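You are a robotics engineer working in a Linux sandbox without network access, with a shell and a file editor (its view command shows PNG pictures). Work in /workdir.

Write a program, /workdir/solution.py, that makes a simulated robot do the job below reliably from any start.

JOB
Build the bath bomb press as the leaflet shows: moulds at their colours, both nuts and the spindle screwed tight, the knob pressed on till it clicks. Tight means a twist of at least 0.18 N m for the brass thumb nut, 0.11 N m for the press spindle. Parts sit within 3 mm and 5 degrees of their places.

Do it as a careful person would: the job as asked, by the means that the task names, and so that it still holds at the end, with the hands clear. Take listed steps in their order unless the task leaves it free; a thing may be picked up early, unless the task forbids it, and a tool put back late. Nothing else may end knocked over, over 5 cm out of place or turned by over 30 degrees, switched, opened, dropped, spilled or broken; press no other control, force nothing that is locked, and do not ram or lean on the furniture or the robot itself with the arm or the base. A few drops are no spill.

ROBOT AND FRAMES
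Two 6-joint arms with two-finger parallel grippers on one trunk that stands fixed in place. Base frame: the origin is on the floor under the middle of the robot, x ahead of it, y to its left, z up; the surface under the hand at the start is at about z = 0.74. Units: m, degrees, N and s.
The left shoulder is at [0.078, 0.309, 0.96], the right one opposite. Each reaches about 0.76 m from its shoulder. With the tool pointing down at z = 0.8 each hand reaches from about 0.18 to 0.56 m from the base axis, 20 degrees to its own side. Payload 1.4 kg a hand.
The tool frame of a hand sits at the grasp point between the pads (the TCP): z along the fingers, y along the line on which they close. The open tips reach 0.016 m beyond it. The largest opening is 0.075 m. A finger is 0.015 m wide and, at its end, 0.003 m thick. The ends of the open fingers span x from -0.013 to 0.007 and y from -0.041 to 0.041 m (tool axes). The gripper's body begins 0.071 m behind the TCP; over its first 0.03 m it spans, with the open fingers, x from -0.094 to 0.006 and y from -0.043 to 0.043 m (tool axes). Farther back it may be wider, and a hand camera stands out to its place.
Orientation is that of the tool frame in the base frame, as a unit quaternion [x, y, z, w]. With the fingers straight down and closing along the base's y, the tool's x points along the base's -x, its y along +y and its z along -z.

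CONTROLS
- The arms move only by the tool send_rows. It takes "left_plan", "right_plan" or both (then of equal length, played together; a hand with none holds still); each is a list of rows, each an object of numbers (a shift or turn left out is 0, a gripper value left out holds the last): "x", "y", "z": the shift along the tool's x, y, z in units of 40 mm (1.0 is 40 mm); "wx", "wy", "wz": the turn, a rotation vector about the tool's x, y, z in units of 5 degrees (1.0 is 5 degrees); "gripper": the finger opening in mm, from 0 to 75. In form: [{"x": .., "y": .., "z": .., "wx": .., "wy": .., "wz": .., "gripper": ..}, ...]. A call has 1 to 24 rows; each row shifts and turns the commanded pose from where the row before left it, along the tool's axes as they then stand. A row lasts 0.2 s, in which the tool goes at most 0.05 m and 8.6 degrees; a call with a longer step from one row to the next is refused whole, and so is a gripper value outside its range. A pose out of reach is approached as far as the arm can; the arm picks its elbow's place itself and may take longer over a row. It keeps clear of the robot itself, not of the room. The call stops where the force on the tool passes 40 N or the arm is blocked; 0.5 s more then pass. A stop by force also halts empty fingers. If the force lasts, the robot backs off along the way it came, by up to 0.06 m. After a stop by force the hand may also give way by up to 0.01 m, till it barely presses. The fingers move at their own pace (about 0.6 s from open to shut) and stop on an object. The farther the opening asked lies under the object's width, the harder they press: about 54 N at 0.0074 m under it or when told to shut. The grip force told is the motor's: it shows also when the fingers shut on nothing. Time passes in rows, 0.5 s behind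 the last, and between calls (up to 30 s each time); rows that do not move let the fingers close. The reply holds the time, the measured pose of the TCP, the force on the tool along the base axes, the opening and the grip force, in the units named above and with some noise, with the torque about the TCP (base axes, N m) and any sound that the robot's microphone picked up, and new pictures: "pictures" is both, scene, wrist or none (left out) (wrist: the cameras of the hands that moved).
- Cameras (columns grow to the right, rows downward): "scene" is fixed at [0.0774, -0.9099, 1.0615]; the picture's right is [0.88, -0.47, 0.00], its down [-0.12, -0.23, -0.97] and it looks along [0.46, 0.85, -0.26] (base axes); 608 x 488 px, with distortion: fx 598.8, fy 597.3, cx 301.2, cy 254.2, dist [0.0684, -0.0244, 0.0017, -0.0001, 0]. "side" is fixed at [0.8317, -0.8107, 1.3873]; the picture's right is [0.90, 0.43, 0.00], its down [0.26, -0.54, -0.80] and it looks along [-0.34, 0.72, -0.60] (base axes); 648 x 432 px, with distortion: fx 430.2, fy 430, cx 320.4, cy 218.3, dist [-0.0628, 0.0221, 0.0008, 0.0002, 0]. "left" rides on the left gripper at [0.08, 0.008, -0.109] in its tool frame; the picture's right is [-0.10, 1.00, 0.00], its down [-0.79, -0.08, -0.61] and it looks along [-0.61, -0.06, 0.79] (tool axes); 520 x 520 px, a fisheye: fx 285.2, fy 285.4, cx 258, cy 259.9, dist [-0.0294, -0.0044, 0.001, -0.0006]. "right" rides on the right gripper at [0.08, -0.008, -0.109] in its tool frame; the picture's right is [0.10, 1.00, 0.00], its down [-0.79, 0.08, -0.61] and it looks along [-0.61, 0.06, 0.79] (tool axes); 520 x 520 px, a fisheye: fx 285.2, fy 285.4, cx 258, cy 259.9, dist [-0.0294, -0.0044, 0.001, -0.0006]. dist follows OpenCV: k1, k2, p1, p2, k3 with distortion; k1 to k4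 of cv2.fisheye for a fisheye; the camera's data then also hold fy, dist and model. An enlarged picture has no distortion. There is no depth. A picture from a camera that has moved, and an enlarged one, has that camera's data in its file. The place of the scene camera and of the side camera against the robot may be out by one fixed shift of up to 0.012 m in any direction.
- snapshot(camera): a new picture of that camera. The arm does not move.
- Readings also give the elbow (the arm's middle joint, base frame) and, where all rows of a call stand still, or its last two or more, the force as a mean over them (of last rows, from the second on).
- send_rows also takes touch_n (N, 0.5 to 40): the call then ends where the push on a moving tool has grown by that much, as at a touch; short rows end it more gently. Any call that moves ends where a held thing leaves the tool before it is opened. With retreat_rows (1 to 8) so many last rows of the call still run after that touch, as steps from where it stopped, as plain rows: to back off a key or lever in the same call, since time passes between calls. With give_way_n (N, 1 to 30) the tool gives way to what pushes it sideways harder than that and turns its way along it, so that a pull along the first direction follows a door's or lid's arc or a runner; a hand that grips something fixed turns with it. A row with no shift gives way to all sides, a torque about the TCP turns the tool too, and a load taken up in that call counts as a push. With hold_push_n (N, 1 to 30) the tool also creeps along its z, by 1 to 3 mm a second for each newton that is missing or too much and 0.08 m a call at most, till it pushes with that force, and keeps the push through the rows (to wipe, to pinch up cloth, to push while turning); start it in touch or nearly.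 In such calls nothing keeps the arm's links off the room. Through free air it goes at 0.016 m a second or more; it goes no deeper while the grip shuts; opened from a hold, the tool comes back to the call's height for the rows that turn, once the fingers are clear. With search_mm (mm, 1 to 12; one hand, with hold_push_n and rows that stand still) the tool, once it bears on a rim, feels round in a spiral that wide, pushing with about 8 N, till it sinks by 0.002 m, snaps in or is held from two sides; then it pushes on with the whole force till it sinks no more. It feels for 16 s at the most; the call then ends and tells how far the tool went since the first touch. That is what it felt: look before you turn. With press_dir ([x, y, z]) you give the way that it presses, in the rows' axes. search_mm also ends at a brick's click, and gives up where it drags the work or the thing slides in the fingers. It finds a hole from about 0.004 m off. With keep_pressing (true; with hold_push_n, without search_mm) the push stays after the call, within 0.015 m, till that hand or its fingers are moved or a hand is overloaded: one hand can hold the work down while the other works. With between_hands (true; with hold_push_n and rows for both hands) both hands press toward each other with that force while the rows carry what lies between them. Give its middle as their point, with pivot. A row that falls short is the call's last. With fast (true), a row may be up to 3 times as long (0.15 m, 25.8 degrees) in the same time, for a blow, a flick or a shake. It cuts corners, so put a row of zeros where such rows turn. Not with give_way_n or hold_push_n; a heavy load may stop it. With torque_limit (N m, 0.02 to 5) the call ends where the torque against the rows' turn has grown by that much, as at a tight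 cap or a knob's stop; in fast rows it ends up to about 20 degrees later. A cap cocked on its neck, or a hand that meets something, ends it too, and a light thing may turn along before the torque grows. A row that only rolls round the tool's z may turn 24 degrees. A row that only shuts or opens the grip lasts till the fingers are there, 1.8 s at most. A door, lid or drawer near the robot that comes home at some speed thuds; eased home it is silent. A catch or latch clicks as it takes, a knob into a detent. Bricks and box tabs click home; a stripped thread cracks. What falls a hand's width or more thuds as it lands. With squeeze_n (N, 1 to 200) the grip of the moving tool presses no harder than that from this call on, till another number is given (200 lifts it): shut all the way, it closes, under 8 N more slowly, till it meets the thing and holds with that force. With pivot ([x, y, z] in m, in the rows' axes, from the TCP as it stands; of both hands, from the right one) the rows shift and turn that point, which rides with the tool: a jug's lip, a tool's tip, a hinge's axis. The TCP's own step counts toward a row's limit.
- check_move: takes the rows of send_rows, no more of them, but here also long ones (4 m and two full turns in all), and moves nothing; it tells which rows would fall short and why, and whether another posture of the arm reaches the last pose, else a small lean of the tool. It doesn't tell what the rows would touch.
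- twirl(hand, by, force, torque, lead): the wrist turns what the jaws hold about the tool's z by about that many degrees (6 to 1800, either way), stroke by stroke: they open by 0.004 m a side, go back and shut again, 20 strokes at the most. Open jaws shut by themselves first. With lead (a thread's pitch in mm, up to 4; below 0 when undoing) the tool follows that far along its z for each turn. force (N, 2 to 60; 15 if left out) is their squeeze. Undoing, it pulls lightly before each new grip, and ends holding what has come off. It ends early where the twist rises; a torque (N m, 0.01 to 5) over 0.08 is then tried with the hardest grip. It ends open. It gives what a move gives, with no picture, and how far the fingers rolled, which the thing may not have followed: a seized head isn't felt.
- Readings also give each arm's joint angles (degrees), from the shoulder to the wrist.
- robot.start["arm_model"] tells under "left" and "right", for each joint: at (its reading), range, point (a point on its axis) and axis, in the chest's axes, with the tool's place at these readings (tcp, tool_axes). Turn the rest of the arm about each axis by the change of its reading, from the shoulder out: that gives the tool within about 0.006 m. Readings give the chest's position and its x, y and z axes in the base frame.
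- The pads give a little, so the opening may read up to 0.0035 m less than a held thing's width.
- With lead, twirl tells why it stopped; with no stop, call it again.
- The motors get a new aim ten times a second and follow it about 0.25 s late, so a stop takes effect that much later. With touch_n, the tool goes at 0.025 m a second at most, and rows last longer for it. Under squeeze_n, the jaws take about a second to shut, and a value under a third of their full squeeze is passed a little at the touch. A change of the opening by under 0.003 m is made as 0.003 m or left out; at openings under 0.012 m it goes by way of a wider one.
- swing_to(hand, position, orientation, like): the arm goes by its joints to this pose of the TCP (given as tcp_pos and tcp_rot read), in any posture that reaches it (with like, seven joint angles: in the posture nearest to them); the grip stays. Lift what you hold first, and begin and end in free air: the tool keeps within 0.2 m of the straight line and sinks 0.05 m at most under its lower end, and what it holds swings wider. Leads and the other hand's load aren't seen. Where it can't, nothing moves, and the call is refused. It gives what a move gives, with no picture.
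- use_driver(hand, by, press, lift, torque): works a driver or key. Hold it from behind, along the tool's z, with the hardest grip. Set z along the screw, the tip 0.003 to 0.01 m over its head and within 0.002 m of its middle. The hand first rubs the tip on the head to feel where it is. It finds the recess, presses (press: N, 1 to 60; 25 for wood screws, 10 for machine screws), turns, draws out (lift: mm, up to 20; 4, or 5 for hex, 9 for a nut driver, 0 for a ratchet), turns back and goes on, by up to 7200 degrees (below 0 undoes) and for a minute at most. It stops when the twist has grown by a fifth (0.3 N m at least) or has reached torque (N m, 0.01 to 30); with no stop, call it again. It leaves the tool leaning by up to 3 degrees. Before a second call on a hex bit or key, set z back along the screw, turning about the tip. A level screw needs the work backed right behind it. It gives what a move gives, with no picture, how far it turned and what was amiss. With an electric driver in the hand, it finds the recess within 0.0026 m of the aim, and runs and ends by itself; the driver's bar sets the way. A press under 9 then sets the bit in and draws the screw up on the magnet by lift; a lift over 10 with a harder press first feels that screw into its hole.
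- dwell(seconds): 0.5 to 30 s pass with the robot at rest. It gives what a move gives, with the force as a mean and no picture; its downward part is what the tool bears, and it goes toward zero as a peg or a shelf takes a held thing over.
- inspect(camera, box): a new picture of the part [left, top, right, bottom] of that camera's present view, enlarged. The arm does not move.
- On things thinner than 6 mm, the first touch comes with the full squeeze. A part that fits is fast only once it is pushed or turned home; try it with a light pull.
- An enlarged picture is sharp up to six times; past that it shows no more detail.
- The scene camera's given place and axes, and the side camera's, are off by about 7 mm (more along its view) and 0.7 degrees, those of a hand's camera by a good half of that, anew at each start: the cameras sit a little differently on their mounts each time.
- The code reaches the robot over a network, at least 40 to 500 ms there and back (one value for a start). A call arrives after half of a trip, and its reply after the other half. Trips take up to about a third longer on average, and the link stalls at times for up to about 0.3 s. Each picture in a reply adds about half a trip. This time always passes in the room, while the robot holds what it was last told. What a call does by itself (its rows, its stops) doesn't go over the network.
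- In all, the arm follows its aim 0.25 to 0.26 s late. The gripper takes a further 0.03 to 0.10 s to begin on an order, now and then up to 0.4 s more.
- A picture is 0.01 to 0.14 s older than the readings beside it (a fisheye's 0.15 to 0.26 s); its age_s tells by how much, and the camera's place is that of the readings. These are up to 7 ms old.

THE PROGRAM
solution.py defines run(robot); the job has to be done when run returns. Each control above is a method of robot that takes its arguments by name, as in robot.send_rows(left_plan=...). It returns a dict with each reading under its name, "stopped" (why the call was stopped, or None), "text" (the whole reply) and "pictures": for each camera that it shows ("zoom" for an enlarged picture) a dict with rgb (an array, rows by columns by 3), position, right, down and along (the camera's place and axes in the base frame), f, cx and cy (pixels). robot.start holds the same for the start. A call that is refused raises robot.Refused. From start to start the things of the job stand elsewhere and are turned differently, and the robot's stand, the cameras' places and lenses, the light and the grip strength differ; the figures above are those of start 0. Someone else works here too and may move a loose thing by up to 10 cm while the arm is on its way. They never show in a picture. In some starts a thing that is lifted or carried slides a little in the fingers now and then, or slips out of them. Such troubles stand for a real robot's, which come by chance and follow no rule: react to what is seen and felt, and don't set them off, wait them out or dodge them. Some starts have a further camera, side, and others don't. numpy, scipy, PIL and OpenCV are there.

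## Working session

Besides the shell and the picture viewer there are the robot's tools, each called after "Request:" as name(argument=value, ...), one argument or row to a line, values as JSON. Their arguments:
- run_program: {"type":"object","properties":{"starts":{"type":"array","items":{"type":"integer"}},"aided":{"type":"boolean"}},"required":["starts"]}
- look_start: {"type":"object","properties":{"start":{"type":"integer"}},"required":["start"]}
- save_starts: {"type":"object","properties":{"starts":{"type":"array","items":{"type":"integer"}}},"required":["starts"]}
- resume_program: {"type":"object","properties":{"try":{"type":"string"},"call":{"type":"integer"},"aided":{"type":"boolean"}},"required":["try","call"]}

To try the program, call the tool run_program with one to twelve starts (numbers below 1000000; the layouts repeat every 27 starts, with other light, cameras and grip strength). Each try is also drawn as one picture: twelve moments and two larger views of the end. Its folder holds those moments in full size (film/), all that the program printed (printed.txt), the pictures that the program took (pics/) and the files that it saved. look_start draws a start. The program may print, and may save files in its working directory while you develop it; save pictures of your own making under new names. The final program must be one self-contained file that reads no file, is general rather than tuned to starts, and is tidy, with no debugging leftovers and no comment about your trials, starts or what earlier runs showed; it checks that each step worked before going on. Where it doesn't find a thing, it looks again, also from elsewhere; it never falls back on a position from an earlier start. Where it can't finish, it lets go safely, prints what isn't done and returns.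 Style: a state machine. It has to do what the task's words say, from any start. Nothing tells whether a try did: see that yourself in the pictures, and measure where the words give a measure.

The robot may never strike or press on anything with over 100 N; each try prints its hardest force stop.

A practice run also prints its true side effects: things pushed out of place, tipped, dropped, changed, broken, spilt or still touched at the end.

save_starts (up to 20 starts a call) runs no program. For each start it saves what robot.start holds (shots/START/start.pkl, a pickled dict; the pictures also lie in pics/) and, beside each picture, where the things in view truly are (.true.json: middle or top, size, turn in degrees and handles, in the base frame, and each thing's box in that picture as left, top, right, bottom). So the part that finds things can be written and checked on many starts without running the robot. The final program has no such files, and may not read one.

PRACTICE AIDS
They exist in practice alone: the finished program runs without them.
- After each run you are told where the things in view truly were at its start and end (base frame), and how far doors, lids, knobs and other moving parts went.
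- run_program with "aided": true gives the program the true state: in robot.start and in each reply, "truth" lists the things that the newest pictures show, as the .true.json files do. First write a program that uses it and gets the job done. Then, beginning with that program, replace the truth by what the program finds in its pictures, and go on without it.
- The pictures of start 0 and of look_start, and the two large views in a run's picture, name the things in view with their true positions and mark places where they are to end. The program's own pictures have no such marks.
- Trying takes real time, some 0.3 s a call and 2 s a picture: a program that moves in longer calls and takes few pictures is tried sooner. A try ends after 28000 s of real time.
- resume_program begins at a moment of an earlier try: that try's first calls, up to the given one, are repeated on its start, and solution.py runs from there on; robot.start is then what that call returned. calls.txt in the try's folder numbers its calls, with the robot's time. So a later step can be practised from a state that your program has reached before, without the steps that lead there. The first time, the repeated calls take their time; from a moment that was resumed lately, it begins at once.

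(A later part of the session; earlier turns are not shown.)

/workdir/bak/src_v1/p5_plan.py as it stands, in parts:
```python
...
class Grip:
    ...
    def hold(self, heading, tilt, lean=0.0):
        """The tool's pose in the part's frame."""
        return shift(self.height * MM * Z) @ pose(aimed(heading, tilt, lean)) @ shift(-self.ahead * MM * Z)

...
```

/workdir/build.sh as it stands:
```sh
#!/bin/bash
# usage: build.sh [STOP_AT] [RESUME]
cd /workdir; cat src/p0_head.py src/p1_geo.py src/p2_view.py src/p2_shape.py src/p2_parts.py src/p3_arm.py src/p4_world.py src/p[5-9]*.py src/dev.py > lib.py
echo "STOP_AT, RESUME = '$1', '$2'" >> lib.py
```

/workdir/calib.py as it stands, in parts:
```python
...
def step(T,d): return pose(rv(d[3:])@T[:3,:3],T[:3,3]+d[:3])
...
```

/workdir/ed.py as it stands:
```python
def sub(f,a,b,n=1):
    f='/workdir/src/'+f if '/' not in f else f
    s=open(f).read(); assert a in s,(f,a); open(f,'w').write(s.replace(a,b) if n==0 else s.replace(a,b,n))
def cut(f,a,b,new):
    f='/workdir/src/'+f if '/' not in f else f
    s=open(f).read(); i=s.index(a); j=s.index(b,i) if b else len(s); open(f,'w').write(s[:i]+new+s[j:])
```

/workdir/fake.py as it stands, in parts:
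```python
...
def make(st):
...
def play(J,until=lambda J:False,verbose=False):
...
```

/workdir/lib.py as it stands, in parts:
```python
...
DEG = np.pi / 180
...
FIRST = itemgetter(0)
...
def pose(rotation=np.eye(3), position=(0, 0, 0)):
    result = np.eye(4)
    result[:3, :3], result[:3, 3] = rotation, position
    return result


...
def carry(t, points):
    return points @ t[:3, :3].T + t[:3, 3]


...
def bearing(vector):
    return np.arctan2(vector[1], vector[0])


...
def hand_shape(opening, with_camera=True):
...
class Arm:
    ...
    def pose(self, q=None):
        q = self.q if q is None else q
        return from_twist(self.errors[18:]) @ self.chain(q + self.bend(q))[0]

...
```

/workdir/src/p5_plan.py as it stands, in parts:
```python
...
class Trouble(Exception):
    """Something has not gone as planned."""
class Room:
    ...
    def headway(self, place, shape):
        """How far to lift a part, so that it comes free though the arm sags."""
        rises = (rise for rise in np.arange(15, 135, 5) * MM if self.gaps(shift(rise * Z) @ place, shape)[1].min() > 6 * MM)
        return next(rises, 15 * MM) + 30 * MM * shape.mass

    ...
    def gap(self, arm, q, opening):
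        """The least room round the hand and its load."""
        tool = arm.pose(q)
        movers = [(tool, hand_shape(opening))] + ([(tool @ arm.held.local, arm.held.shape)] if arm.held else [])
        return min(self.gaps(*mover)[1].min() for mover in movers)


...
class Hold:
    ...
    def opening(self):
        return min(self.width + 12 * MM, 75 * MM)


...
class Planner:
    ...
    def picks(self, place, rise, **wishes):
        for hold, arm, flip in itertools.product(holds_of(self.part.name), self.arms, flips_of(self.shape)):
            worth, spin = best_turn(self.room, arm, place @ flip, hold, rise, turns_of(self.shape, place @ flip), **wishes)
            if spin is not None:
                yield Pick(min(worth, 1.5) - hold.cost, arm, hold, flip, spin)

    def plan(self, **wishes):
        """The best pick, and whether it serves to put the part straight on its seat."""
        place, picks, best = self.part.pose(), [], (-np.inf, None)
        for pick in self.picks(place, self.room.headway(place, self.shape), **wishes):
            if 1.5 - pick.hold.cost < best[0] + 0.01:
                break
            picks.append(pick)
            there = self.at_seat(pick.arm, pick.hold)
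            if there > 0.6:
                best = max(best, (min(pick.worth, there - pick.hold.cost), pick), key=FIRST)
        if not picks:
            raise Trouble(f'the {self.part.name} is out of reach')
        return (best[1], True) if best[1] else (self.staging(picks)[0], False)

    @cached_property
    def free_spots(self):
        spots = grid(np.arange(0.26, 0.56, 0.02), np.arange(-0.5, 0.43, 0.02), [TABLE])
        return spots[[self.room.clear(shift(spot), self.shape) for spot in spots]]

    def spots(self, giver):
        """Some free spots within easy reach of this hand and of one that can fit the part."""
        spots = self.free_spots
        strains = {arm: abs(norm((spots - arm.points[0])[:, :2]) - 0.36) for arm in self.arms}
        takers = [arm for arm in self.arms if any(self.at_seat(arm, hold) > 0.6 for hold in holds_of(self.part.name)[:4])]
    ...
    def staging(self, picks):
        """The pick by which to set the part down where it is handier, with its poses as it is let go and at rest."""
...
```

```bash
cd /workdir && sed -n 1,300p src/p7_job.py
```

```text
# ---------------------------------------------------------------- the job

WORK_PLACE = np.array([0.30, 0.0, TABLE + 19 * MM])
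# Where the hands look from and where they rest: x, y, z, heading and tilt.
LOOKOUTS = {'left': [(0.36, 0.22, 0.96, -40, 15), (0.42, 0.12, 0.95, -30, 15), (0.44, 0.08, 0.94, -75, 8),
                     (0.48, 0.19, 0.94, 0, 15), (0.49, 0.33, 0.94, 0, 15), (0.49, 0.31, 0.93, 45, 12)],
            'right': [(0.42, -0.13, 0.95, 10, 15), (0.44, -0.22, 0.94, 60, 5), (0.48, -0.34, 0.94, 0, 15),
                      (0.46, -0.50, 0.94, -10, 15), (0.49, -0.46, 0.93, -50, 12), (0.55, -0.46, 0.93, 0, 25)]}
REST = {'left': (0.29, 0.42, 0.97, 0, 0), 'right': (0.29, -0.42, 0.97, 0, 0)}
PATIENCE = 10
CLICKS = ('snap', 'click')


def lookout(x, y, z, heading, tilt):
    return pose(aimed(heading * DEG, tilt * DEG), (x, y, z))


@dataclass(eq=False)
class Step:
    """A part to fit, in millimetres: its seat on the base and the heights at which its foot meets a rim.

    It has so much play at the last rim, is centred on the part of another step, and is lowered
    to so far short of its seat. part is set once the step is done.
    """
    name: str
    tray: str = 'cream tray'
    y: float = 0.0
    z: float = 0.0
    rims: tuple = ()
    play: float = 0.8
    on: 'Step' = None
    short: float = 0.0
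    torque: float = 0.0
    part: Body = None
    stagings: int = 0
    troubles: int = 0

    def fastens(self):
        return self.torque > 0 or self.name == 'knob'


def leaflet():
    lowers = [Step(colour + ' lower mould', 'black tray', y, -5, (0,), 1) for colour, y in POCKETS.items()]
    sleeves = [Step('sleeve', 'black tray', lower.y, 0, (25,), 1, lower) for lower in lowers]
    uppers = [Step(colour + ' upper mould', 'black tray', sleeve.y, 26.2, (52,), 1, sleeve)
              for colour, sleeve in zip(POCKETS, sleeves)]
    tubes = [Step('tube', y=y, rims=(120, 97)) for y in (-POST, POST)]
    plate, bar = Step('plate', 'blue tray', z=63, rims=(120, 97), short=5), Step('bar', 'blue tray', z=96.2, rims=(120,))
    nuts = [Step('nut', y=y, z=110.2, rims=(120,), short=6, torque=0.18) for y in (-POST, POST)]
    spindle = Step('spindle', z=75.2, rims=(110.2,), play=1, on=bar, short=11, torque=0.11)
    knob = Step('knob', z=126.2, rims=(136.2,), on=spindle)
    return [Step('base', 'blue tray'), *lowers, *sleeves, *uppers, *tubes, plate, bar, *nuts, spindle, knob]


class Job(Rig):
    """The state machine: each state is a method that returns the next one, or raises Trouble."""

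    def __init__(self, robot):
        super().__init__(robot)
        self.steps = leaflet()
        self.base = self.world.add('base', shift(WORK_PLACE + (0.17, -0.08, 0)), np.zeros((6, 6)))
        self.world.things.remove(self.base)
        self.step, self.arm = self.steps[0], self.right
        self.part = self.hold = self.spin = None
        self.direct, self.eyes, self.idle = False, [], []
        self.last_seen, self.unfound = {}, set()

    # ---- finding the things

    def missing(self):
        names = [step.name for step in self.steps]
        for thing in self.world.things:
            if thing.name in names:
                names.remove(thing.name)
        return names

    def known(self, name):
        return [thing for thing in self.world.things if thing.name == name]

    def guesses(self, name):
        """Poses in which a missing part may well be."""
        places = [self.last_seen[name]] if name in self.last_seen else []
        if name == 'spindle':
            places += [tray.pose() @ shift(SPINDLE_STAND * MM) for tray in self.known('cream tray')]
        if name == self.step.name:
            places += [self.seat(height) for height in {self.step.z, self.step.z + self.step.short, *self.step.rims}]
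        return places

    def lose(self, body):
        note('  lost', body.name, body.pose()[:3, 3] / MM)  # dev
        self.last_seen[body.name] = body.pose()
        self.unfound.discard(body.name)
        if body is self.base:
            self.world.things.remove(body)
            self.steps[0].part = None
        else:
            self.world.forget(body)
            self.part = None

    def park(self, arm):
        if norm((arm.pose() - lookout(*REST[arm.side]))[:3, 3]) > 30 * MM:
            self.travel(arm, lookout(*REST[arm.side]))

    def survey(self):
        """Looks over the table with both hands and finds the kit."""
        views = []
        for places in zip(*(LOOKOUTS[arm.side] for arm in self.arms)):
            self.glide({arm: [drawn_in(arm, lookout(*place), arm.q)] for arm, place in zip(self.arms, places)}, 42 * MM)
            for arm in self.right, self.left:
                views.append(self.look(arm))
                if not self.known('base'):
                    self.world.locate(self.base, views[-1])
        trays = list(dict.fromkeys(step.tray for step in self.steps))
        self.world.find([name for name in self.missing() if name not in ('base', 'spindle')] + trays, views)
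        self.world.find(['spindle'], views, self.guesses('spindle'))
        note('missing', self.missing())  # dev
        return self.choose

    def search(self):
        """Looks for a missing thing at one spot after another, outward from where it should be."""
        name = next(name for name in self.missing() if name not in self.unfound)
        tray = next(step.tray for step in self.steps if step.name == name)
        likely = [self.last_seen.get(name), *(each.pose() for each in self.known(tray)), self.base.pose()]
        first = next(place for place in likely if place is not None)[:3, 3] * (1, 1, 0) + WORK_PLACE[2] * Z
        spots = grid((0.29, 0.47, 0.65), np.arange(-0.63, 0.46, 0.18), [WORK_PLACE[2]])
        count, self.watched = len(self.world.things), {}
        for spot in [first, *sorted(spots, key=lambda spot: norm(spot - first))]:
            arm, views = self.nearest(spot), []
            self.park(self.other(arm))
            for tool in itertools.islice(vantages(self.world, arm, spot, 0.17 + 0.7 * SHAPES[name].radius), 2):
                self.travel(arm, tool, None if arm.held else 75 * MM)
                views.append(self.look(arm))
                views[-1].focus = spot
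                if not self.known('base'):
                    self.world.locate(self.base, views[-1])
            if name != 'base':
                self.world.find([name], views, self.guesses(name), upset=True)
            if len(self.world.things) > count:
                return self.choose
        self.unfound.add(name)
        return self.choose

    # ---- deciding what to do

    def choose(self):
        """Turns to the first step that is not done, and to the part for it."""
        if set(self.missing()) - self.unfound:
            return self.search
        if self.arm.held:
            return self.set_down
        self.step = step = next((step for step in self.steps if not step.part and not skipped(step)), None)
        if step is None or step.name == STOP_AT:
            return self.finish
        parts = [part for part in self.known(step.name) if all(part is not other.part for other in self.steps)]
        if not parts:
            step.troubles += PATIENCE // 3
            self.unfound.discard(step.name)
            raise Trouble(f'no {step.name} is in sight')
        if step.name == 'base':
            return self.check_base
        self.part = min(parts, key=lambda part: norm((part.pose() - self.seat())[:3, 3]))
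        if step.fastens() and self.sits(step.rims[0] - step.z + 2, 12):
            self.world.hand_over(self.part, self.base)
            self.arm = self.nearest(self.seat()[:3, 3])
            return self.regrip
        return self.tick_off if self.sits() else self.plan

    def seat(self, height=None):
        """Where the step's part is to sit, or to hover with its foot at a height over the base."""
        step = self.step
        place = np.array([0, step.y, step.z if height is None else height]) * MM
        if step.on:
            below = step.on.part.local
            place[:2] = (below[:3, 3] + below[:3, 2] * (step.rims[0] * MM - below[2, 3]) / below[2, 2])[:2]
        return self.base.pose() @ shift(place)

    def sits(self, above=2.7, degrees=4.5):
        """Whether the part is upright on its seat, or at most so many millimetres above it."""
        shape = self.part.shape
        place = max((inverse(self.seat()) @ self.part.pose() @ flip for flip in flips_of(shape)), key=lambda place: place[2, 2])
        ends = np.outer((1, -1), (not shape.round) * POST * MM * Y)
        offs = (carry(place, ends * np.sign(place[1, 1])) - ends) / MM
        note('  sits', *offs[:2 - shape.round], round(np.degrees(np.arccos(min(place[2, 2], 1))), 1))  # dev
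        return (norm(offs[:, :2]).max() < 4 and -6 < offs[:, 2].min() and offs[:, 2].max() < above
                and place[2, 2] > np.cos(degrees * DEG))

    def planner(self):
        step = self.step
        return Planner(self.world, self.part, self.seat(step.z + step.short), (step.rims[0] - step.z + 15) * MM)

    def plan(self):
        """Settles how to take the part; after trouble it comes at it from another side."""
        wishes = {'roll': wrap(1.3 * self.step.troubles, 3.5), 'insist': 0.6} if self.step.troubles else {}
        pick, self.direct = self.planner().plan(**wishes)
        self.step.stagings += not self.direct
        if self.step.stagings > PATIENCE:
            return self.finish
        self.world.reframe(self.part, pick.flip)
        self.arm, self.hold = pick.arm, Hold(pick.spin @ pick.hold.tool, pick.hold.width)
        note('  plan', pick.arm.side, self.direct, round(pick.worth, 2), round(pick.hold.cost, 2), pick.hold.tool[2, :3], self.part.pose()[:3, 3] / MM, self.part.pose()[:3, 2])  # dev
        return self.grasp

    def tick_off(self):
        self.world.hand_over(self.part, self.base)
        self.step.part, self.part = self.part, None
        return self.choose

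    # ---- the base

    def check_base(self):
        place = self.base.pose()
        near = norm((place[:3, 3] - WORK_PLACE)[:2]) < 25 * MM and abs(place[1, 0]) < np.sin(8 * DEG)
        note('  base', place[:3, 3] / MM, bearing(place[:, 0]) / DEG)  # dev
        if near or self.step.stagings > 3 or any(step.part for step in self.steps if step.name == 'plate'):
            self.step.part = self.base
            return self.choose
        return self.grasp_base

    def base_goal(self):
        return shift(WORK_PLACE) @ yawed(np.pi * (self.base.pose()[1, 1] < 0))

    def post_hold(self, arm):
        """How a hand should hold the post on its side, in the base's frame."""
        side, goal = np.sign(arm.points[0, 1]), self.base_goal()
        post, room, choices = pose(goal[:3, :3]) @ shift(side * POST * MM * Y), Room(self.world, *self.arms), []
        for tilt, heading in itertools.product(range(0, 41, 10), range(-90, 31, 15)):
            hold = Hold(post @ yawed(side * heading * DEG) @ gripping(84, 6, tilt), 28 * MM)
            worths = [best_turn(room, arm, place, hold, 45 * MM, [pose()])[0] for place in (self.base.pose(), goal)]
            choices.append((min(worths) - 0.02 * tilt - 0.004 * abs(heading), hold.tool))
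        note('  post', arm.side, round(max(choices, key=FIRST)[0], 2))  # dev
        return max(choices, key=FIRST)[1]

    def grasp_base(self):
        """Each hand takes one post."""
        self.watched, self.part = {self.base: NUDGE}, self.base
        holds = {arm: self.post_hold(arm) for arm in self.arms}
        for arm in sorted(self.arms, key=lambda arm: norm((arm.pose() - self.base.pose() @ holds[arm])[:3, 3])):
            self.travel(arm, backed(self.base.pose() @ holds[arm], APPROACH + 10 * MM), 40 * MM)
            self.look(arm)
            if not self.base.seen():
                raise Trouble('the base is not where it was')
        for _ in range(2):
            self.glide({arm: self.line(arm, self.base.pose() @ holds[arm]) for arm in self.arms}, 12 * MM)
            for arm in self.arms:
                self.look(arm)
        self.grip(self.arms, 0)
        if any(abs(arm.opening - 12 * MM) > 5 * MM for arm in self.arms):
            raise Trouble('the fingers missed a post')
        return self.move_base

    def move_base(self):
        """Both hands lift the base and set it down where both can work on it, or wherever one of them loses it."""
        start, goal, lift = self.base.pose(), self.base_goal(), shift(35 * MM * Z)
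        holds = {arm: inverse(start) @ arm.pose() for arm in self.arms}
        self.step.stagings += 1
        try:
            for place in start, shift((start - goal)[1, 3] * Y) @ goal, goal:
                self.glide({arm: self.line(arm, lift @ place @ holds[arm]) for arm in self.arms}, 15 * MM, free=False)
        except Trouble:
            arm = max(self.arms, key=lambda arm: arm.opening)
            place = arm.pose() @ inverse(holds[arm])
            goal = shift((*place[:2, 3], WORK_PLACE[2])) @ yawed(bearing(place[:, 0]))
        self.base.local = goal
        self.world.loosen(self.base, spread((5, 5, 0.3), (0.1, 0.1, 2)))
        with contextlib.suppress(Trouble):
            ways = {arm: [arm.goal] if arm.empty() else self.line(arm, goal @ holds[arm]) for arm in self.arms}
            self.glide(ways, 15 * MM, free=False)
        self.grip(self.arms, 40 * MM)
        self.glide({arm: self.line(arm, backed(arm.pose(), 70 * MM)) for arm in self.arms}, 18 * MM)
        self.eyes = self.arms
        if not self.watch():
            raise Trouble('the base is not where it was put')
        self.part = None
        return self.choose

    # ---- taking a part

    def grasp(self):
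        arm, part, hold = self.arm, self.part, self.hold
        self.watched, self.eyes, planned = {part: NUDGE}, [arm], part.pose() @ hold.tool
        self.park(self.other(arm))
        self.travel(arm, backed(planned, APPROACH), hold.opening())
        for distance in 25, 0, 0, 0:
            if not self.watch():
                raise Trouble(f'the {part.name} is not where it was')
            tool = part.pose() @ hold.tool
            miss = to_twist(inverse(tool) @ arm.pose())
            note('  at grasp', miss / spread(1, 1))  # dev
            if (abs(miss[:3]) < np.array([2, 2, 1.5]) * MM).all():
                break
            if distance and Room(self.world, part, arm).margin(tool, hand_shape(hold.opening())) < -0.3:
                raise Trouble(f'there is no room to take the {part.name}')
            self.slide(arm, backed(tool, distance * MM))
        self.take(arm, part, hold.width)
        self.watched = {}
        self.rise(arm, Room(self.world, *self.arms).headway(part.pose(), part.shape))
        self.look(arm)
        note('  in hand', to_twist(part.local @ hold.tool) / spread(1, 1))  # dev
```

```bash
cd /workdir && sed -n 300,560p src/p7_job.py; cat src/p8_run.py src/dev.py
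```

```text
        note('  in hand', to_twist(part.local @ hold.tool) / spread(1, 1))  # dev
        return self.bring if self.direct and not self.belied(part) else self.set_down

    def belied(self, body):
        """Whether the last picture should have shown a thing well, and did not."""
        return body.fit is not None and body.fit.count > 40 and body.fit.merit() < 0.35

    def watch(self):
        """Looks with the hands that are near; gives whether any of them saw the part."""
        sightings = []
        for arm in self.eyes:
            self.look(arm)
            sightings.append(self.part.seen())
        return any(sightings)

    def in_hand(self):
        return Hold(inverse(self.part.local), self.arm.opening)

    def set_down(self):
        """Puts the part on a free spot, from where it is easier to fit."""
        arm, part = self.arm, self.part
        _, place, rest = self.planner().staging([Pick(0, arm, self.in_hand())])
        note('  stage', place[:3, 3] / MM, place[:3, 2], rest[:3, 2])  # dev
        self.watched, self.eyes = {}, [arm]
        self.park(self.other(arm))
        self.travel(arm, shift(25 * MM * Z) @ place @ inverse(part.local))
        self.look(arm)
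        self.slide(arm, shift(6 * MM * Z) @ place @ inverse(part.local))
        self.slide(arm, shift(-1.5 * MM * Z) @ place @ inverse(part.local), 3 * MM, free=False)
        note('  set down', to_twist(inverse(place) @ part.pose()) / spread(1, 1))  # dev
        self.let_go(arm, None)
        part.local = shift((part.local - place)[:3, 3] * (1, 1, 0)) @ rest
        self.world.loosen(part, spread((2, 2, 1), 2))
        self.watched = {part: NUDGE}
        if not self.watch():
            self.lose(part)
        return self.choose

    # ---- fitting it

    def tool(self, height, aside=np.zeros(6)):
        """The tool's pose with the held part over its seat, its foot at a height over the base."""
        return self.seat(height) @ from_twist(aside) @ self.spin @ inverse(self.part.local)

    def off(self, height):
        """The held part's twist from that place."""
        return to_twist(inverse(self.seat(height)) @ self.part.pose() @ inverse(self.spin))

    def bring(self):
        """Holds the part over its seat; the other hand looks at the far end of a long one."""
        arm, part, step, planner = self.arm, self.part, self.step, self.planner()
        wishes = {'roll': -100 * DEG, 'insist': 2} if step.torque and part.local[2, 2] < -0.99 else {}
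        _, self.spin = best_turn(planner.room, arm, planner.seat, self.in_hand(), planner.rise,
                                 turns_of(part.shape, planner.seat), least=-0.6, **wishes)
        if self.spin is None:
            raise Trouble(f'the {part.name} sits badly in the fingers')
        self.watched = {self.base: NUDGE}
        self.travel(arm, self.tool(step.rims[0] + 15))
        self.look(arm)
        if self.belied(self.base):
            self.lose(self.base)
            raise Trouble('the base is not where it was')
        if not part.shape.round:
            helper = self.other(arm)
            end = min(carry(part.pose(), np.outer((1, -1), POST * MM * Y)), key=lambda end: norm(end - helper.points[0]))
            for tool in itertools.islice(vantages(self.world, helper, end, 0.17), 1):
                self.travel(helper, tool)
                self.look(helper)
                self.eyes = [arm, helper]
        return self.enter

    def align(self, height, play, aside):
        """Nudges the hovering part till its holes or its foot lie true over the seat."""
        reach = 0 if self.part.shape.round else POST * MM
        for attempt in range(5):
            miss = self.off(height) - aside
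            note('    align', miss / spread(1, 1))  # dev
            if norm([abs(miss[0]) + reach * abs(miss[5]), miss[1]]) < play * MM and abs(miss[2]) < 2.5 * MM:
                break
            kept = miss * (0, 0, 0, 1, reach == 0, reach == 0) * (attempt > 0 and norm(miss[3:5]) < 1 * DEG)
            self.slide(self.arm, self.tool(height, aside + kept), 6 * MM)

    def enter(self):
        """Passes each rim; where the part lands on one, it tries again a little to the side."""
        arm, part, step = self.arm, self.part, self.step
        for rim in step.rims:
            play = step.play if rim == step.rims[-1] else 1.2
            for attempt in range(8):
                aside = 0.8 * MM * max(attempt - 1, 0) ** 0.5 * np.append(turn(2.4 * attempt * Z)[0], np.zeros(3))
                self.align(rim + 4, 2 * play, aside)
                self.watch()
                self.align(rim + 4, play, aside)
                aside[3:] = self.off(rim)[3:] * (1, 1, part.shape.round)
                self.slide(arm, self.tool(max(rim - 6, step.z - 1), aside), 3 * MM, free=False)
                self.watch()
                note('  entered', self.off(rim) / spread(1, 1))  # dev
                if self.off(rim)[2] < -2.5 * MM:
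                    break
                self.slide(arm, self.tool(rim + 4))
            else:
                raise Trouble(f'the {part.name} does not go in')
        return self.press if step.name == 'knob' else self.lower

    def lower(self):
        arm, step = self.arm, self.step
        for push in 1, 6:
            self.slide(arm, self.tool(step.z + step.short - push), 8 * MM, free=False)
            self.watch()
            note('  seated', self.off(step.z) / spread(1, 1))  # dev
            if self.off(step.z + step.short)[2] < 2.5 * MM:
                break
        else:
            raise Trouble(f'the {step.name} sticks')
        if not step.torque:
            return self.release
        if self.part.local[2, 2] < -0.99:
            self.idle = []
            return self.screw
        self.let_go(arm, self.base)
        return self.regrip

    def release(self):
        self.watched = {self.base: NUDGE, self.part: SETTLE}
        self.let_go(self.arm, self.base)
        if not (self.watch() and self.sits()):
            raise Trouble(f'the {self.part.name} does not sit in its place')
        return self.tick_off

    # ---- fastening it

    def arc(self, push=0.0):
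        """The joints for a clockwise stroke round the part, held from above and pushed down by so many millimetres."""
        arm, way = self.arm, []
        place = self.seat((inverse(self.base.pose()) @ self.part.pose())[2, 3] / MM)
        for share in np.linspace(0, 1, 27):
            turned = shift(-push * (1 + share) * MM * Z) @ place @ yawed(outward(arm, place) + (130 - 260 * share) * DEG)
            way.append(arm.solve(turned @ holds_of(self.step.name)[0].tool))
        way = [q for q in way if q is not None and abs(arm.roll(q)) < 103 * DEG]
        if not way:
            raise Trouble(f'the {self.step.name} is out of reach')
        return way

    def regrip(self):
        """Sets the open fingers, from straight above, round a part that stands on its thread or stub."""
        arm, self.hold = self.arm, holds_of(self.step.name)[0]
        self.watched, self.eyes, self.idle = {self.base: NUDGE, self.part: SETTLE}, [arm], []
        self.park(self.other(arm))
        for distance in 30, 0:
            way = self.arc()
            tool = backed(arm.pose(way[0 if self.step.torque else len(way) // 2]), distance * MM)
            if distance:
                self.travel(arm, tool, self.hold.opening())
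            else:
                self.slide(arm, tool)
            if not self.watch():
                raise Trouble(f'the {self.step.name} is not where it was')
        return self.screw if self.step.torque else self.press

    def screw(self):
        """One stroke, with a grip so light that it slips before the thread can strip."""
        arm = self.arm
        self.disown(arm, self.base)
        way = [q for q in self.arc(1) if arm.roll(q) > arm.roll(arm.q) + 3 * DEG] or [arm.q]
        stopped = self.glide({arm: way}, 130 * MM, 0, free=False, squeeze_n=12, fast=True, torque_limit=0.15)
        note('   turned', stopped, arm.twist, arm.opening, round(arm.roll(arm.q) / DEG), self.part.local[2, 3] / MM - self.step.z)  # dev
        if abs(arm.opening - self.hold.width) > 6 * MM:
            raise Trouble(f'the fingers missed the {self.step.name}')
        if stopped or arm.twist > 0.14:
            return self.tighten
        self.idle.append(arm.twist)
        self.part.local = shift(-0.8 * MM * Z) @ self.part.local
        self.world.loosen(self.part, spread((0.1, 0.1, 0.4), 0.1))
        return self.rewind

    def rewind(self):
        arm = self.arm
        if len(self.idle) > 24:
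            raise Trouble(f'the {self.step.name} does not come tight')
        way = [q for q in self.arc()[::-1] if arm.roll(q) < arm.roll(arm.q) - 3 * DEG] or [arm.q]
        self.glide({arm: way}, 130 * MM, self.hold.opening(), fast=True)
        self.look(arm)
        return self.screw

    def tighten(self):
        """Turns on by degrees with the full grip, till the twist is well over the one asked and the joints' own."""
        arm, twists = self.arm, [0.0]
        self.grip([arm], 0)
        start, own = arm.pose(), max(np.median(self.idle or [0]), 0.03)
        for angle in range(1, 60):
            q = arm.solve(start @ yawed(angle * DEG), arm.q)
            if q is None or angle > 12 and max(twists[-6:]) < own + 0.07:
                break
            self.glide({arm: [q]}, 10 * MM, free=False)
            twists.append(arm.twist)
            note('   twist', angle, arm.twist, round(arm.roll(arm.q) / DEG, 1))  # dev
            if np.mean(twists[-2:]) > self.step.torque + own + max(0.13 - 0.0015 * angle, 0.07):
                self.ease_off(arm)
                return self.release
        self.ease_off(arm)
        self.idle.append(own)
        return self.rewind

    def press(self):
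        """Pushes the knob down, harder and harder, till it is heard to snap on."""
        arm, self.heard = self.arm, ''
        self.disown(arm, self.base)
        self.grip([arm], 0)
        start = arm.pose()
        for depth in np.arange(7, 64, 7) * MM:
            self.slide(arm, shift(-depth * Z) @ start, 4 * MM, free=False)
            note('   pressed', depth, arm.push, self.heard)  # dev
            if arm.push > 29 or any(sound in self.heard for sound in CLICKS):
                break
        self.ease_off(arm)
        if not any(sound in self.heard for sound in CLICKS):
            raise Trouble('the knob has not clicked')
        return self.release

    # ---- when things go wrong

    def recover(self):
        """Gets the hands into free air, and sees whether the part is still where it is thought to be."""
        self.step.troubles += 1
        if self.step.troubles > PATIENCE + 2 * bool(self.arm.held):
            return self.finish
        if self.arm.empty():
            self.disown(self.arm, None)
        for arm in self.arms:
            if not arm.held and arm.opening < 70 * MM and arm.pose()[2, 3] < 0.93:
                self.grip([arm], min(max(arm.opening + 12 * MM, 40 * MM), 75 * MM))
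            if arm.held:
                self.rise(arm, Room(self.world, *self.arms).headway(arm.held.pose(), arm.held.shape) + 10 * MM)
            elif arm.pose()[2, 3] < 0.93:
                self.rise(arm, 45 * MM)
        if self.part in self.world.things:
            self.watched = {self.part: NUDGE if self.part is self.base else SETTLE}
            self.eyes = self.arms if self.part is self.base else [self.arm]
            if not self.watch() and not self.arm.held:
                self.lose(self.part)
        return self.choose

    def finish(self):
        """Lowers and lets go what is still held, clears the hands and tells what is left to do."""
        arm = self.arm
        if arm.held:
            with contextlib.suppress(Trouble):
                height = carry(arm.held.pose(), arm.held.shape.cloud)[:, 2].min() - TABLE
                self.glide({arm: self.line(arm, shift(-height * Z) @ arm.pose())}, 5 * MM, free=False, touch_n=8)
        for arm in self.arms:
            with contextlib.suppress(Trouble):
                if arm.held or self.step and arm.pose()[2, 3] < 0.93:
                    self.let_go(arm, None)
            with contextlib.suppress(Trouble):
                self.park(arm)
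        undone = [step.name for step in self.steps if not step.part]
        print('Not done: ' + ', '.join(undone) if undone else 'The press is built.')


def run(robot):
    job = Job(robot)
    state = job.survey
    while state:
        try:
            state = state()
        except (Trouble, np.linalg.LinAlgError) as trouble:
            print(f'Trouble with the {job.step.name}: {trouble}')
            state = job.recover


import pickle, os, time, sys, traceback
np.set_printoptions(precision=2, suppress=True, linewidth=200)
class Rec:
    def __init__(s, robot):
        s.r = robot; s.start = robot.start; s.Refused = robot.Refused; s.f = open('log.pkl', 'wb'); s.put(('start', {}, robot.start)); s.n = 0; s.clock = 0
    def put(s, x): pickle.dump(x, s.f); s.f.flush()
    def __getattr__(s, n):
        def f(**k):
            j = s.__dict__.get('job'); key = j and j.arm.side + '_plan'
            if j and j.arm.held and s.state in ('bring', 'set_down') and len(k.get(key, ())) > 7:
                w = next((w for w in DROP if w in j.step.name and DROP[w]), None)
                if w:
                    share = DROP[w].pop(0)
                    if share is not None:
                        rows = [dict(r) for r in k[key][:max(3, int(share * len(k[key])))]]; rows[-2]['gripper'] = 75; note('DROP', share)
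                        r = s.r.send_rows(**{key: rows}); s.put((n, {key: rows}, r)); s.n += 1
                        r = s.r.send_rows(**{key: [{'gripper': 0}]}); r = dict(r, stopped='the held thing left the tool'); s.put((n, {}, r)); s.n += 1; return r
            r = getattr(s.r, n)(**k); s.put((n, k, r)); s.n += 1; s.clock = r.get('clock', s.clock); return r
        return f
REC = None
def note(*a):
    with open('notes.txt', 'a') if REC else open(os.dup(1), 'w') as f: print('%4d %4.0f' % (REC.n, REC.clock) if REC else '', *a, file=f)
def shown(rig, v):
    W = rig.world; sc = 1.5
    note('    look', v.arm.side[0], ' '.join('%s:%.2f' % (t.name[:1] + t.name[-11:-8] if ' m' in t.name else t.name[:5], t.fit.merit()) for t in W.things if t.fit and (t.fit.merit() < 0.5 and t.fit.count > 40 and 'tray' not in t.name or t in rig.watched or t is v.arm.held)))
    if not REC: return
    im = cv2.resize(v.rgb, None, fx=sc, fy=sc, interpolation=cv2.INTER_CUBIC); im = (255 * np.clip(im / np.percentile(im, 99), 0, 1) ** 0.8).astype('uint8'); cam = v.arm.camera.pose()
    for t in W.things:
        T = inverse(cam) @ t.pose(); e = visible(v, t.shape, T, v.screens + W.screens(cam, t))[0]
        for u in v.project(carry(T, e[:, :3])): cv2.circle(im, tuple(int(x) for x in ((u + 0.5) * sc - 0.5) * 16), 12, (0, 255, 0) if t.seen() else (255, 0, 0), -1, cv2.LINE_AA, 4)
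    os.makedirs('ov', exist_ok=True); cv2.imwrite('ov/%04d.jpg' % REC.n, im[..., ::-1])
class Un(pickle.Unpickler):
    def find_class(s, m, n): return globals()[n] if n in globals() and not m.startswith(('numpy', 'scipy')) else super().find_class(m, n)
class Pk(pickle.Pickler):
    def reducer_override(s, o):
        if isinstance(o, type) and globals().get(o.__name__) is o and not o.__module__.startswith(('numpy', 'scipy')): return eval, (repr(o.__name__),)
        return NotImplemented
def dump(x):
    seen_ = {}
    def go(o):
        if id(o) in seen_: return seen_[id(o)]
        if isinstance(o, Shape): return ('@shape', next((k for k in SHAPES if SHAPES[k] is o), None))
        if isinstance(o, (list, tuple, set)): return type(o)(go(e) for e in o)
        if isinstance(o, dict): return ['@dict'] + [(go(k), go(v)) for k, v in o.items()]
        if globals().get(type(o).__name__) is type(o) and hasattr(o, '__dict__'):
            d = seen_[id(o)] = {'@': type(o).__name__}
            d.update({k: go(v) for k, v in o.__dict__.items() if k != 'robot'}); return d
        return o
    return go(x)
def undump(x):
    seen_ = {}
    def go(o):
        if isinstance(o, tuple) and len(o) == 2 and isinstance(o[0], str) and o[0] == '@shape': return SHAPES.get(o[1])
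        if isinstance(o, list) and o and isinstance(o[0], str) and o[0] == '@dict': return {go(k): go(v) for k, v in o[1:]}
        if isinstance(o, (list, tuple)): return type(o)(go(e) for e in o)
        if isinstance(o, dict):
            if id(o) not in seen_:
                r = seen_[id(o)] = object.__new__(globals()[o['@']]); r.__dict__.update({k: go(v) for k, v in o.items() if k != '@'})
            return seen_[id(o)]
        return o
    return go(x)
def checkpoint(job, state):
    note('==', state.__name__, job.step.name if job.step else '', job.arm.side if job.arm else '')
    if REC:
        os.makedirs('st', exist_ok=True); os.path.exists('st/%04d.pkl' % REC.n) or pickle.dump((state.__name__, dump(job)), open('st/%04d.pkl' % REC.n, 'wb'))
def restore(path):
    name, d = pickle.load(open(path, 'rb')); job = undump(d); return job, getattr(job, name)
def run(robot):
    global REC
    REC = Rec(robot)
    if RESUME:
        job, state = restore(RESUME); job.robot = REC; [setattr(a.hand,'shape',hand_shape(a.opening)) for a in job.arms]; REC.n = int(RESUME[-8:-4])
    else:
        job = Job(REC); state = job.survey
    REC.job = job; t0 = time.time(); said = []
    try:
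        while state:
            checkpoint(job, state); REC.state = state.__name__
            try:
                state = state()
            except Trouble as trouble:
                note('TROUBLE', trouble); said.append('%d %s: %s' % (REC.n, job.step.name, str(trouble)[-45:])); state = job.recover
    except Exception:
        note(traceback.format_exc()); print(traceback.format_exc()[-300:])
    print('%.0f s real, %.0f s;' % (time.time() - t0, REC.clock), '; '.join(said[:12]))
DROP = {}
SKIP = ()
def skipped(step): return any(s in step.name for s in SKIP)
```

```bash
cd /workdir && cat fake.py ed.py t24.py; ls /tmp/W*.pkl
```

```text
import lib
from lib import *
from tools import *
import sys,time
class Fake:
    class Refused(Exception): pass
    def __init__(s,J): s.J=J; s.rows=0; s.calls=0; s.looks=0; s.C={a:a.chain(a.aim)[0] for a in J.arms}; s.q={a:a.aim for a in J.arms}; s.g={a:a.opening for a in J.arms}
    def reply(s):
        r={'stopped':None,'text':'','heard':'snap'}
        for a in s.J.arms:
            r[a.side+'_tcp_pos']=s.C[a][:3,3]; r[a.side+'_tcp_rot']=Rotation.from_matrix(s.C[a][:3,:3]).as_quat(); j=np.zeros(7); j[JOINTS]=np.degrees(s.q[a]); r[a.side+'_joint angles']=j; r[a.side+'_grip_width']=s.g[a]
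            r[a.side+'_ft_torque']=[0,0,0.5]; r[a.side+'_contact_force']=[0,0,0]
        return r
    def send_rows(s,**k):
        s.calls+=1; s.rows+=max(len(k.get(a.side+'_plan',[])) for a in s.J.arms); m=3 if k.get('fast') else 1
        for a in s.J.arms:
            for row in k.get(a.side+'_plan',[]):
                t=np.array([row.get(x,0) for x in('x','y','z','wx','wy','wz')])*spread(40,5)
                assert norm(t[:3])<0.05*m and norm(t[3:])<8.6*DEG*m,t
                s.C[a]=s.C[a]@from_twist(t); s.q[a]=a.joints_for(s.C[a],s.q[a],-0.2)[0]
                if 'gripper' in row: s.g[a]=row['gripper']*MM or (0.012 if s.J.step.name=='base' else s.J.hold.width)
        return s.reply()
def look(J,arm,*a):
    J.robot.looks+=1
    for t in J.world.things: t.fit=Fit(None,None,None,0.9,0.9,100,0)
Job.look=look
_w=Job.watch
def watch(J):
    if J.robot.state=='release': J.part.local=inverse(J.base.pose())@J.seat()
    return _w(J)
Job.watch=watch
def make(st):
    class R: start=load('009_start'+st)[0][2]
    J=Job(R); J.world=W=undump(pickle.load(open('/tmp/W%s.pkl'%st,'rb'))); J.left,J.right=J.arms=W.arms; J.arm=J.right; J.base=J.known('base')[0]
    for a in J.arms: a.hand.shape=hand_shape(a.opening); a.relax()
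    for t in J.known('spindle'):
        if t.local[1,3]>0: W.forget(t)
    if not J.known('spindle'): W.add('spindle',{'27':shift((.591,-.509,.74)),'28':shift((.583,-.612,.74)),'32':shift((.579,-.552,.74)),'43':shift((.475,-.528,.74)),'46':shift((.66,-.53,.74))@yawed(2.5)@stances('spindle')[2][0]}.get(st,J.guesses('spindle')[0]),np.eye(6)*1e-6)
    if len(J.known('tube'))<2: W.add('tube',shift((.554,-.372,.753))@pose(turn(78*DEG*Y)),np.eye(6)*1e-6)
    J.robot=Fake(J); return J
def short(n): return n[:1]+n[-11:-9] if ' m' in n else n[:3]
def play(J,until=lambda J:False,verbose=False):
    out=[]; state=J.choose
    def nt(*a):
        if a[0]=='  route' and a[3]<-4: out.append('r%.0f'%a[3])
        if a[0]=='  stage': out.append('(%d,%d|%.0f>%.0f)'%(a[1][0],a[1][1],np.degrees(np.arccos(a[2][2].clip(-1,1))),np.degrees(np.arccos(a[3][2].clip(-1,1)))))
        if verbose: print(*a)
    lib.note=nt
    while state and not until(J):
        J.robot.state=state.__name__; nt('==',state.__name__,J.step and J.step.name)
        if state.__name__=='grasp': out.append('%s:%s%.0f'%(short(J.part.name),J.arm.side[0],np.degrees(np.arccos(-J.hold.tool[2,2].clip(-1,1)))))
        if state.__name__=='finish' and J.step: out.append('GAVE UP'); break
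        try: state=state()
        except Trouble as e: out.append('TROUBLE(%s)'%e); state=J.recover
    return out
if __name__=='__main__':
    for st in sys.argv[2:]:
        J=make(st); t0=time.time(); out=play(J,verbose=sys.argv[1]=='v')
        print(st,'cpu %.0f robot %.0fs looks %d'%(time.time()-t0,J.robot.rows*0.2+J.robot.calls*0.8,J.robot.looks),*out,flush=True)
def sub(f,a,b,n=1):
    f='/workdir/src/'+f if '/' not in f else f
    s=open(f).read(); assert a in s,(f,a); open(f,'w').write(s.replace(a,b) if n==0 else s.replace(a,b,n))
def cut(f,a,b,new):
    f='/workdir/src/'+f if '/' not in f else f
    s=open(f).read(); i=s.index(a); j=s.index(b,i) if b else len(s); open(f,'w').write(s[:i]+new+s[j:])
from fake import *
import fake
J=make('29'); play(J,until=lambda J:J.step.name=='bar' and J.robot.state=='choose'); P=J.planner(); b=J.part; print(b.pose()); print([(t.name,(t.pose()[:3,3]*1000).round()) for t in J.world.things if 'tray' in t.name])
print('headway',P.room.headway(b.pose(),b.shape))
res=[]
for h in holds_of('bar'):
    for fl in flips_of(b.shape):
      for sp in turns_of(b.shape,b.pose()):
        t=b.pose()@fl@sp@h.tool
        if t[2,2]<-0.3:
            q=J.right.solve(t)
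            if q is not None: res.append((round(P.room.margin(t,hand_shape(h.opening())),2),round(J.right.ease(q)/DEG),round(h.cost,2),h.width,t[:3,2].round(2),[J.right.solve(x,q) is not None for x in (backed(t,0.05),shift(0.03*Z)@t)]))
for r in sorted(res,key=lambda r:-min(r[0],(r[1]-3)/4))[:6]: print(r)
_r=lib.route
def route(room,arm,goal,op):
    w=_r(room,arm,goal,op)
    if arm.held and arm.held.name=='plate':
        cs=[arm.q,*w]
        for a,b in itertools.pairwise(cs):
            print([(tuple((arm.pose(a+s*(b-a))[:3,3]*1000).astype(int).tolist()),int(room.gap(arm,a+s*(b-a),op)*1000)) for s in np.linspace(0,1,5)])
    return w
lib.route=route
J=make('46'); play(J,until=lambda J:J.step.name=='bar')
print([(t.name,(t.pose()[:3,3]*1000).round()) for t in J.world.things if t.parent is None])
/tmp/W27.pkl
/tmp/W28.pkl
/tmp/W29.pkl
/tmp/W32.pkl
/tmp/W33.pkl
/tmp/W36.pkl
/tmp/W41.pkl
/tmp/W43.pkl
/tmp/W46.pkl
/tmp/W49.pkl
/tmp/W51.pkl
/tmp/W52.pkl
/tmp/WV27.pkl
/tmp/WV28.pkl
/tmp/WV29.pkl
/tmp/WV32.pkl
/tmp/WV33.pkl
/tmp/WV36.pkl
/tmp/WV41.pkl
/tmp/WV43.pkl
/tmp/WV46.pkl
/tmp/WV49.pkl
/tmp/WV51.pkl
/tmp/WV52.pkl
```

```bash
cd /workdir && export OMP_NUM_THREADS=1 && cat > /tmp/e.py <<'E'
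from ed import *
cut('p5_plan.py','''        place, picks, best = self.part.pose(), [], (-np.inf, None)''','''    @cached_property
    def free_spots''','''        place, picks, best = self.part.pose(), [], (-np.inf, None)
        for least in 0.2, -0.5:
            for pick in self.picks(place, self.room.headway(place, self.shape), least=least, **wishes):
                if 1.5 - pick.hold.cost < best[0] + 0.01:
                    break
                picks.append(pick)
                there = self.at_seat(pick.arm, pick.hold)
                if there > 0.6:
                    best = max(best, (min(pick.worth, there - pick.hold.cost), pick), key=FIRST)
            if picks:
                return (best[1], True) if best[1] else (self.staging(picks)[0], False)
        raise Trouble(f'the {self.part.name} is out of reach')

''')
sub('p7_job.py','hand_shape(hold.opening())) < -0.3:','hand_shape(hold.opening())) < -0.8:')
E
PYTHONPATH=. python /tmp/e.py && ./build.sh && cat > t24.py <<'E'
from fake import *
import fake
_r=lib.route
def route(room,arm,goal,op):
    w=_r(room,arm,goal,op)
    if arm.held and arm.held.name in('plate','bar'):
        cs=[arm.q,*w]; print(arm.held.name,arm.side)
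        for c in cs: print('   ',np.degrees(c).round(), arm.pose(c)[:3,3].round(3), round(bearing((arm.pose(c)@arm.held.local)[:,1])/DEG))
        for a,b in itertools.pairwise(cs):
            print('  ',[(int((carry(arm.pose(a+s*(b-a))@arm.held.local,arm.held.shape.cloud)[:,2].min()*1000)),int(room.gap(arm,a+s*(b-a),op)*1000)) for s in np.linspace(0,1,7)])
    return w
lib.route=route
for st in sys.argv[1:]:
    J=make(st); print(*play(J,until=lambda J:J.step.name=='nut'))
E
(python t24.py 46 > /tmp/a.txt & python t24.py 29 > /tmp/b.txt; wait); cat /tmp/a.txt /tmp/b.txt
```

```text
plate right
    [ 8. 72. 38. 64. 70. 98.] [ 0.58 -0.13  0.8 ] 90
    [ 8. 59. 31. 84. 70. 97.] [ 0.56 -0.14  0.94] 90
    [ 38.  29.  84.  85. 102. -53.] [ 0.33 -0.17  0.94] -90
    [ 36.  58.  70.  70. 102. -54.] [ 0.4  -0.13  0.79] -90
   [(784, 26), (807, 30), (831, 30), (854, 30), (877, 30), (900, 30), (922, 30)]
   [(922, 30), (892, 30), (872, 30), (866, 1), (877, 14), (899, 30), (923, 30)]
   [(923, 30), (900, 21), (876, 28), (851, 30), (824, 25), (797, 19), (768, 17)]
plate right
    [ 30.  42.  93.  48.  89. -61.] [ 0.41 -0.14  0.79] -90
    [ 30.  32.  72.  77.  89. -61.] [ 0.41 -0.14  0.94] -90
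    [ 54.  35.  67.  79.  89. -37.] [ 0.3  -0.    0.94] -90
    [ 54.  36.  73.  74.  89. -37.] [ 0.3  -0.    0.91] -90
   [(769, 27), (793, 30), (817, 30), (842, 30), (868, 30), (893, 30), (919, 30)]
   [(919, 30), (919, 30), (919, 30), (919, 30), (919, 30), (920, 30), (919, 30)]
   [(919, 30), (915, 30), (911, 30), (906, 27), (902, 23), (898, 19), (893, 14)]
bar right
    [11. 69. 45. 41. 84. 99.] [ 0.65 -0.12  0.8 ] 90
    [11. 52. 39. 64. 83. 99.] [ 0.61 -0.14  0.97] 90
    [ 35.   9. 100.  86.  92. -56.] [ 0.26 -0.2   0.97] -90
    [ 32.  53.  76.  66.  93. -59.] [ 0.4  -0.14  0.79] -90
   [(784, 28), (813, 30), (842, 30), (870, 30), (898, 30), (926, 30), (954, 30)]
   [(954, 30), (914, 30), (894, 30), (896, 24), (914, 30), (936, 30), (949, 30)]
   [(949, 30), (928, 30), (902, 20), (873, 18), (840, 23), (804, 25), (765, 20)]
bar right
    [ 30.  42.  93.  48.  89. -61.] [ 0.41 -0.14  0.79] -90
    [ 30.  32.  72.  77.  89. -62.] [ 0.41 -0.14  0.94] -90
    [ 54.  35.  67.  79.  88. -37.] [ 0.3  -0.    0.94] -90
    [ 54.  36.  73.  73.  88. -37.] [ 0.3  -0.    0.91] -90
   [(769, 21), (793, 30), (817, 30), (842, 30), (868, 30), (893, 30), (919, 30)]
   [(919, 30), (919, 30), (919, 30), (919, 30), (919, 30), (920, 30), (920, 30)]
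   [(920, 30), (915, 30), (911, 30), (906, 27), (902, 23), (898, 19), (893, 14)]
tlo:l5 ylo:l5 plo:l5 sle:l30 sle:l30 sle:l25 tup:l20 yup:l0 pup:l0 tub:r20 tub:r25 pla:r21 (400,-139|0>0) r-21 pla:r0 bar:r27 (399,-140|16>0) r-5 bar:r0
plate right
    [ 17.  71.  37.  62.  81. 106.] [ 0.58 -0.09  0.8 ] 89
    [ 17.  55.  36.  80.  81. 105.] [ 0.55 -0.1   0.94] 89
    [ 41.  38.  65.  86.  93. -51.] [ 0.36 -0.1   0.94] -90
    [ 41.  59.  64.  66.  93. -51.] [ 0.4  -0.08  0.79] -90
   [(784, 24), (808, 30), (832, 30), (856, 30), (879, 30), (902, 30), (925, 30)]
   [(925, 30), (907, 30), (897, 30), (895, 26), (903, 27), (915, 30), (925, 30)]
   [(925, 30), (901, 30), (876, 30), (850, 30), (824, 30), (797, 30), (771, 15)]
plate right
    [ 38.  47.  81.  50.  89. -53.] [ 0.4  -0.08  0.79] -90
    [ 38.  40.  59.  79.  89. -53.] [ 0.4  -0.08  0.94] -90
    [ 56.  36.  65.  77.  89. -36.] [ 0.3  -0.    0.94] -90
    [ 56.  37.  71.  71.  89. -36.] [ 0.3  -0.    0.91] -90
   [(769, 27), (793, 30), (818, 30), (843, 30), (868, 30), (894, 30), (919, 30)]
   [(919, 30), (919, 30), (920, 30), (920, 30), (920, 30), (920, 30), (920, 30)]
   [(920, 30), (915, 30), (911, 30), (907, 28), (902, 23), (898, 19), (893, 14)]
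bar right
    [ 8. 70. 44. 39. 82. 90.] [ 0.66 -0.16  0.8 ] 96
    [ 8. 68. 34. 52. 82. 90.] [ 0.66 -0.16  0.86] 96
    [-32.  41.  80.  70.  85.  56.] [ 0.39 -0.46  0.86] 90
    [-32.  47.  86.  57.  85.  56.] [ 0.39 -0.46  0.79] 90
   [(777, 16), (788, 24), (798, 30), (809, 30), (820, 30), (831, 30), (841, 30)]
   [(841, 30), (827, 30), (817, 30), (814, 30), (817, 30), (826, 30), (840, 30)]
   [(840, 30), (828, 30), (815, 30), (803, 30), (790, 30), (778, 28), (766, 21)]
bar right
    [-31.  35. 104.  40.  90.  57.] [ 0.38 -0.46  0.79] 90
    [-31.  24.  84.  70.  90.  57.] [ 0.38 -0.46  0.94] 90
    [ 56.  36.  65.  77.  89. -36.] [ 0.3  -0.    0.94] -90
    [ 56.  36.  71.  71.  89. -36.] [ 0.3  -0.    0.91] -90
   [(769, 26), (793, 30), (817, 30), (842, 30), (867, 30), (893, 30), (919, 30)]
   [(919, 30), (920, 30), (921, 30), (921, 30), (921, 30), (921, 30), (920, 30)]
   [(920, 30), (915, 30), (911, 30), (906, 27), (902, 23), (898, 19), (893, 14)]
tlo:l5 ylo:l5 plo:l5 sle:l30 sle:l30 sle:l45 tup:l0 yup:l0 pup:l0 tub:r20 tub:r25 pla:r11 (400,-79|0>0) pla:r0 bar:r27 (382,-459|32>0) bar:r0
```

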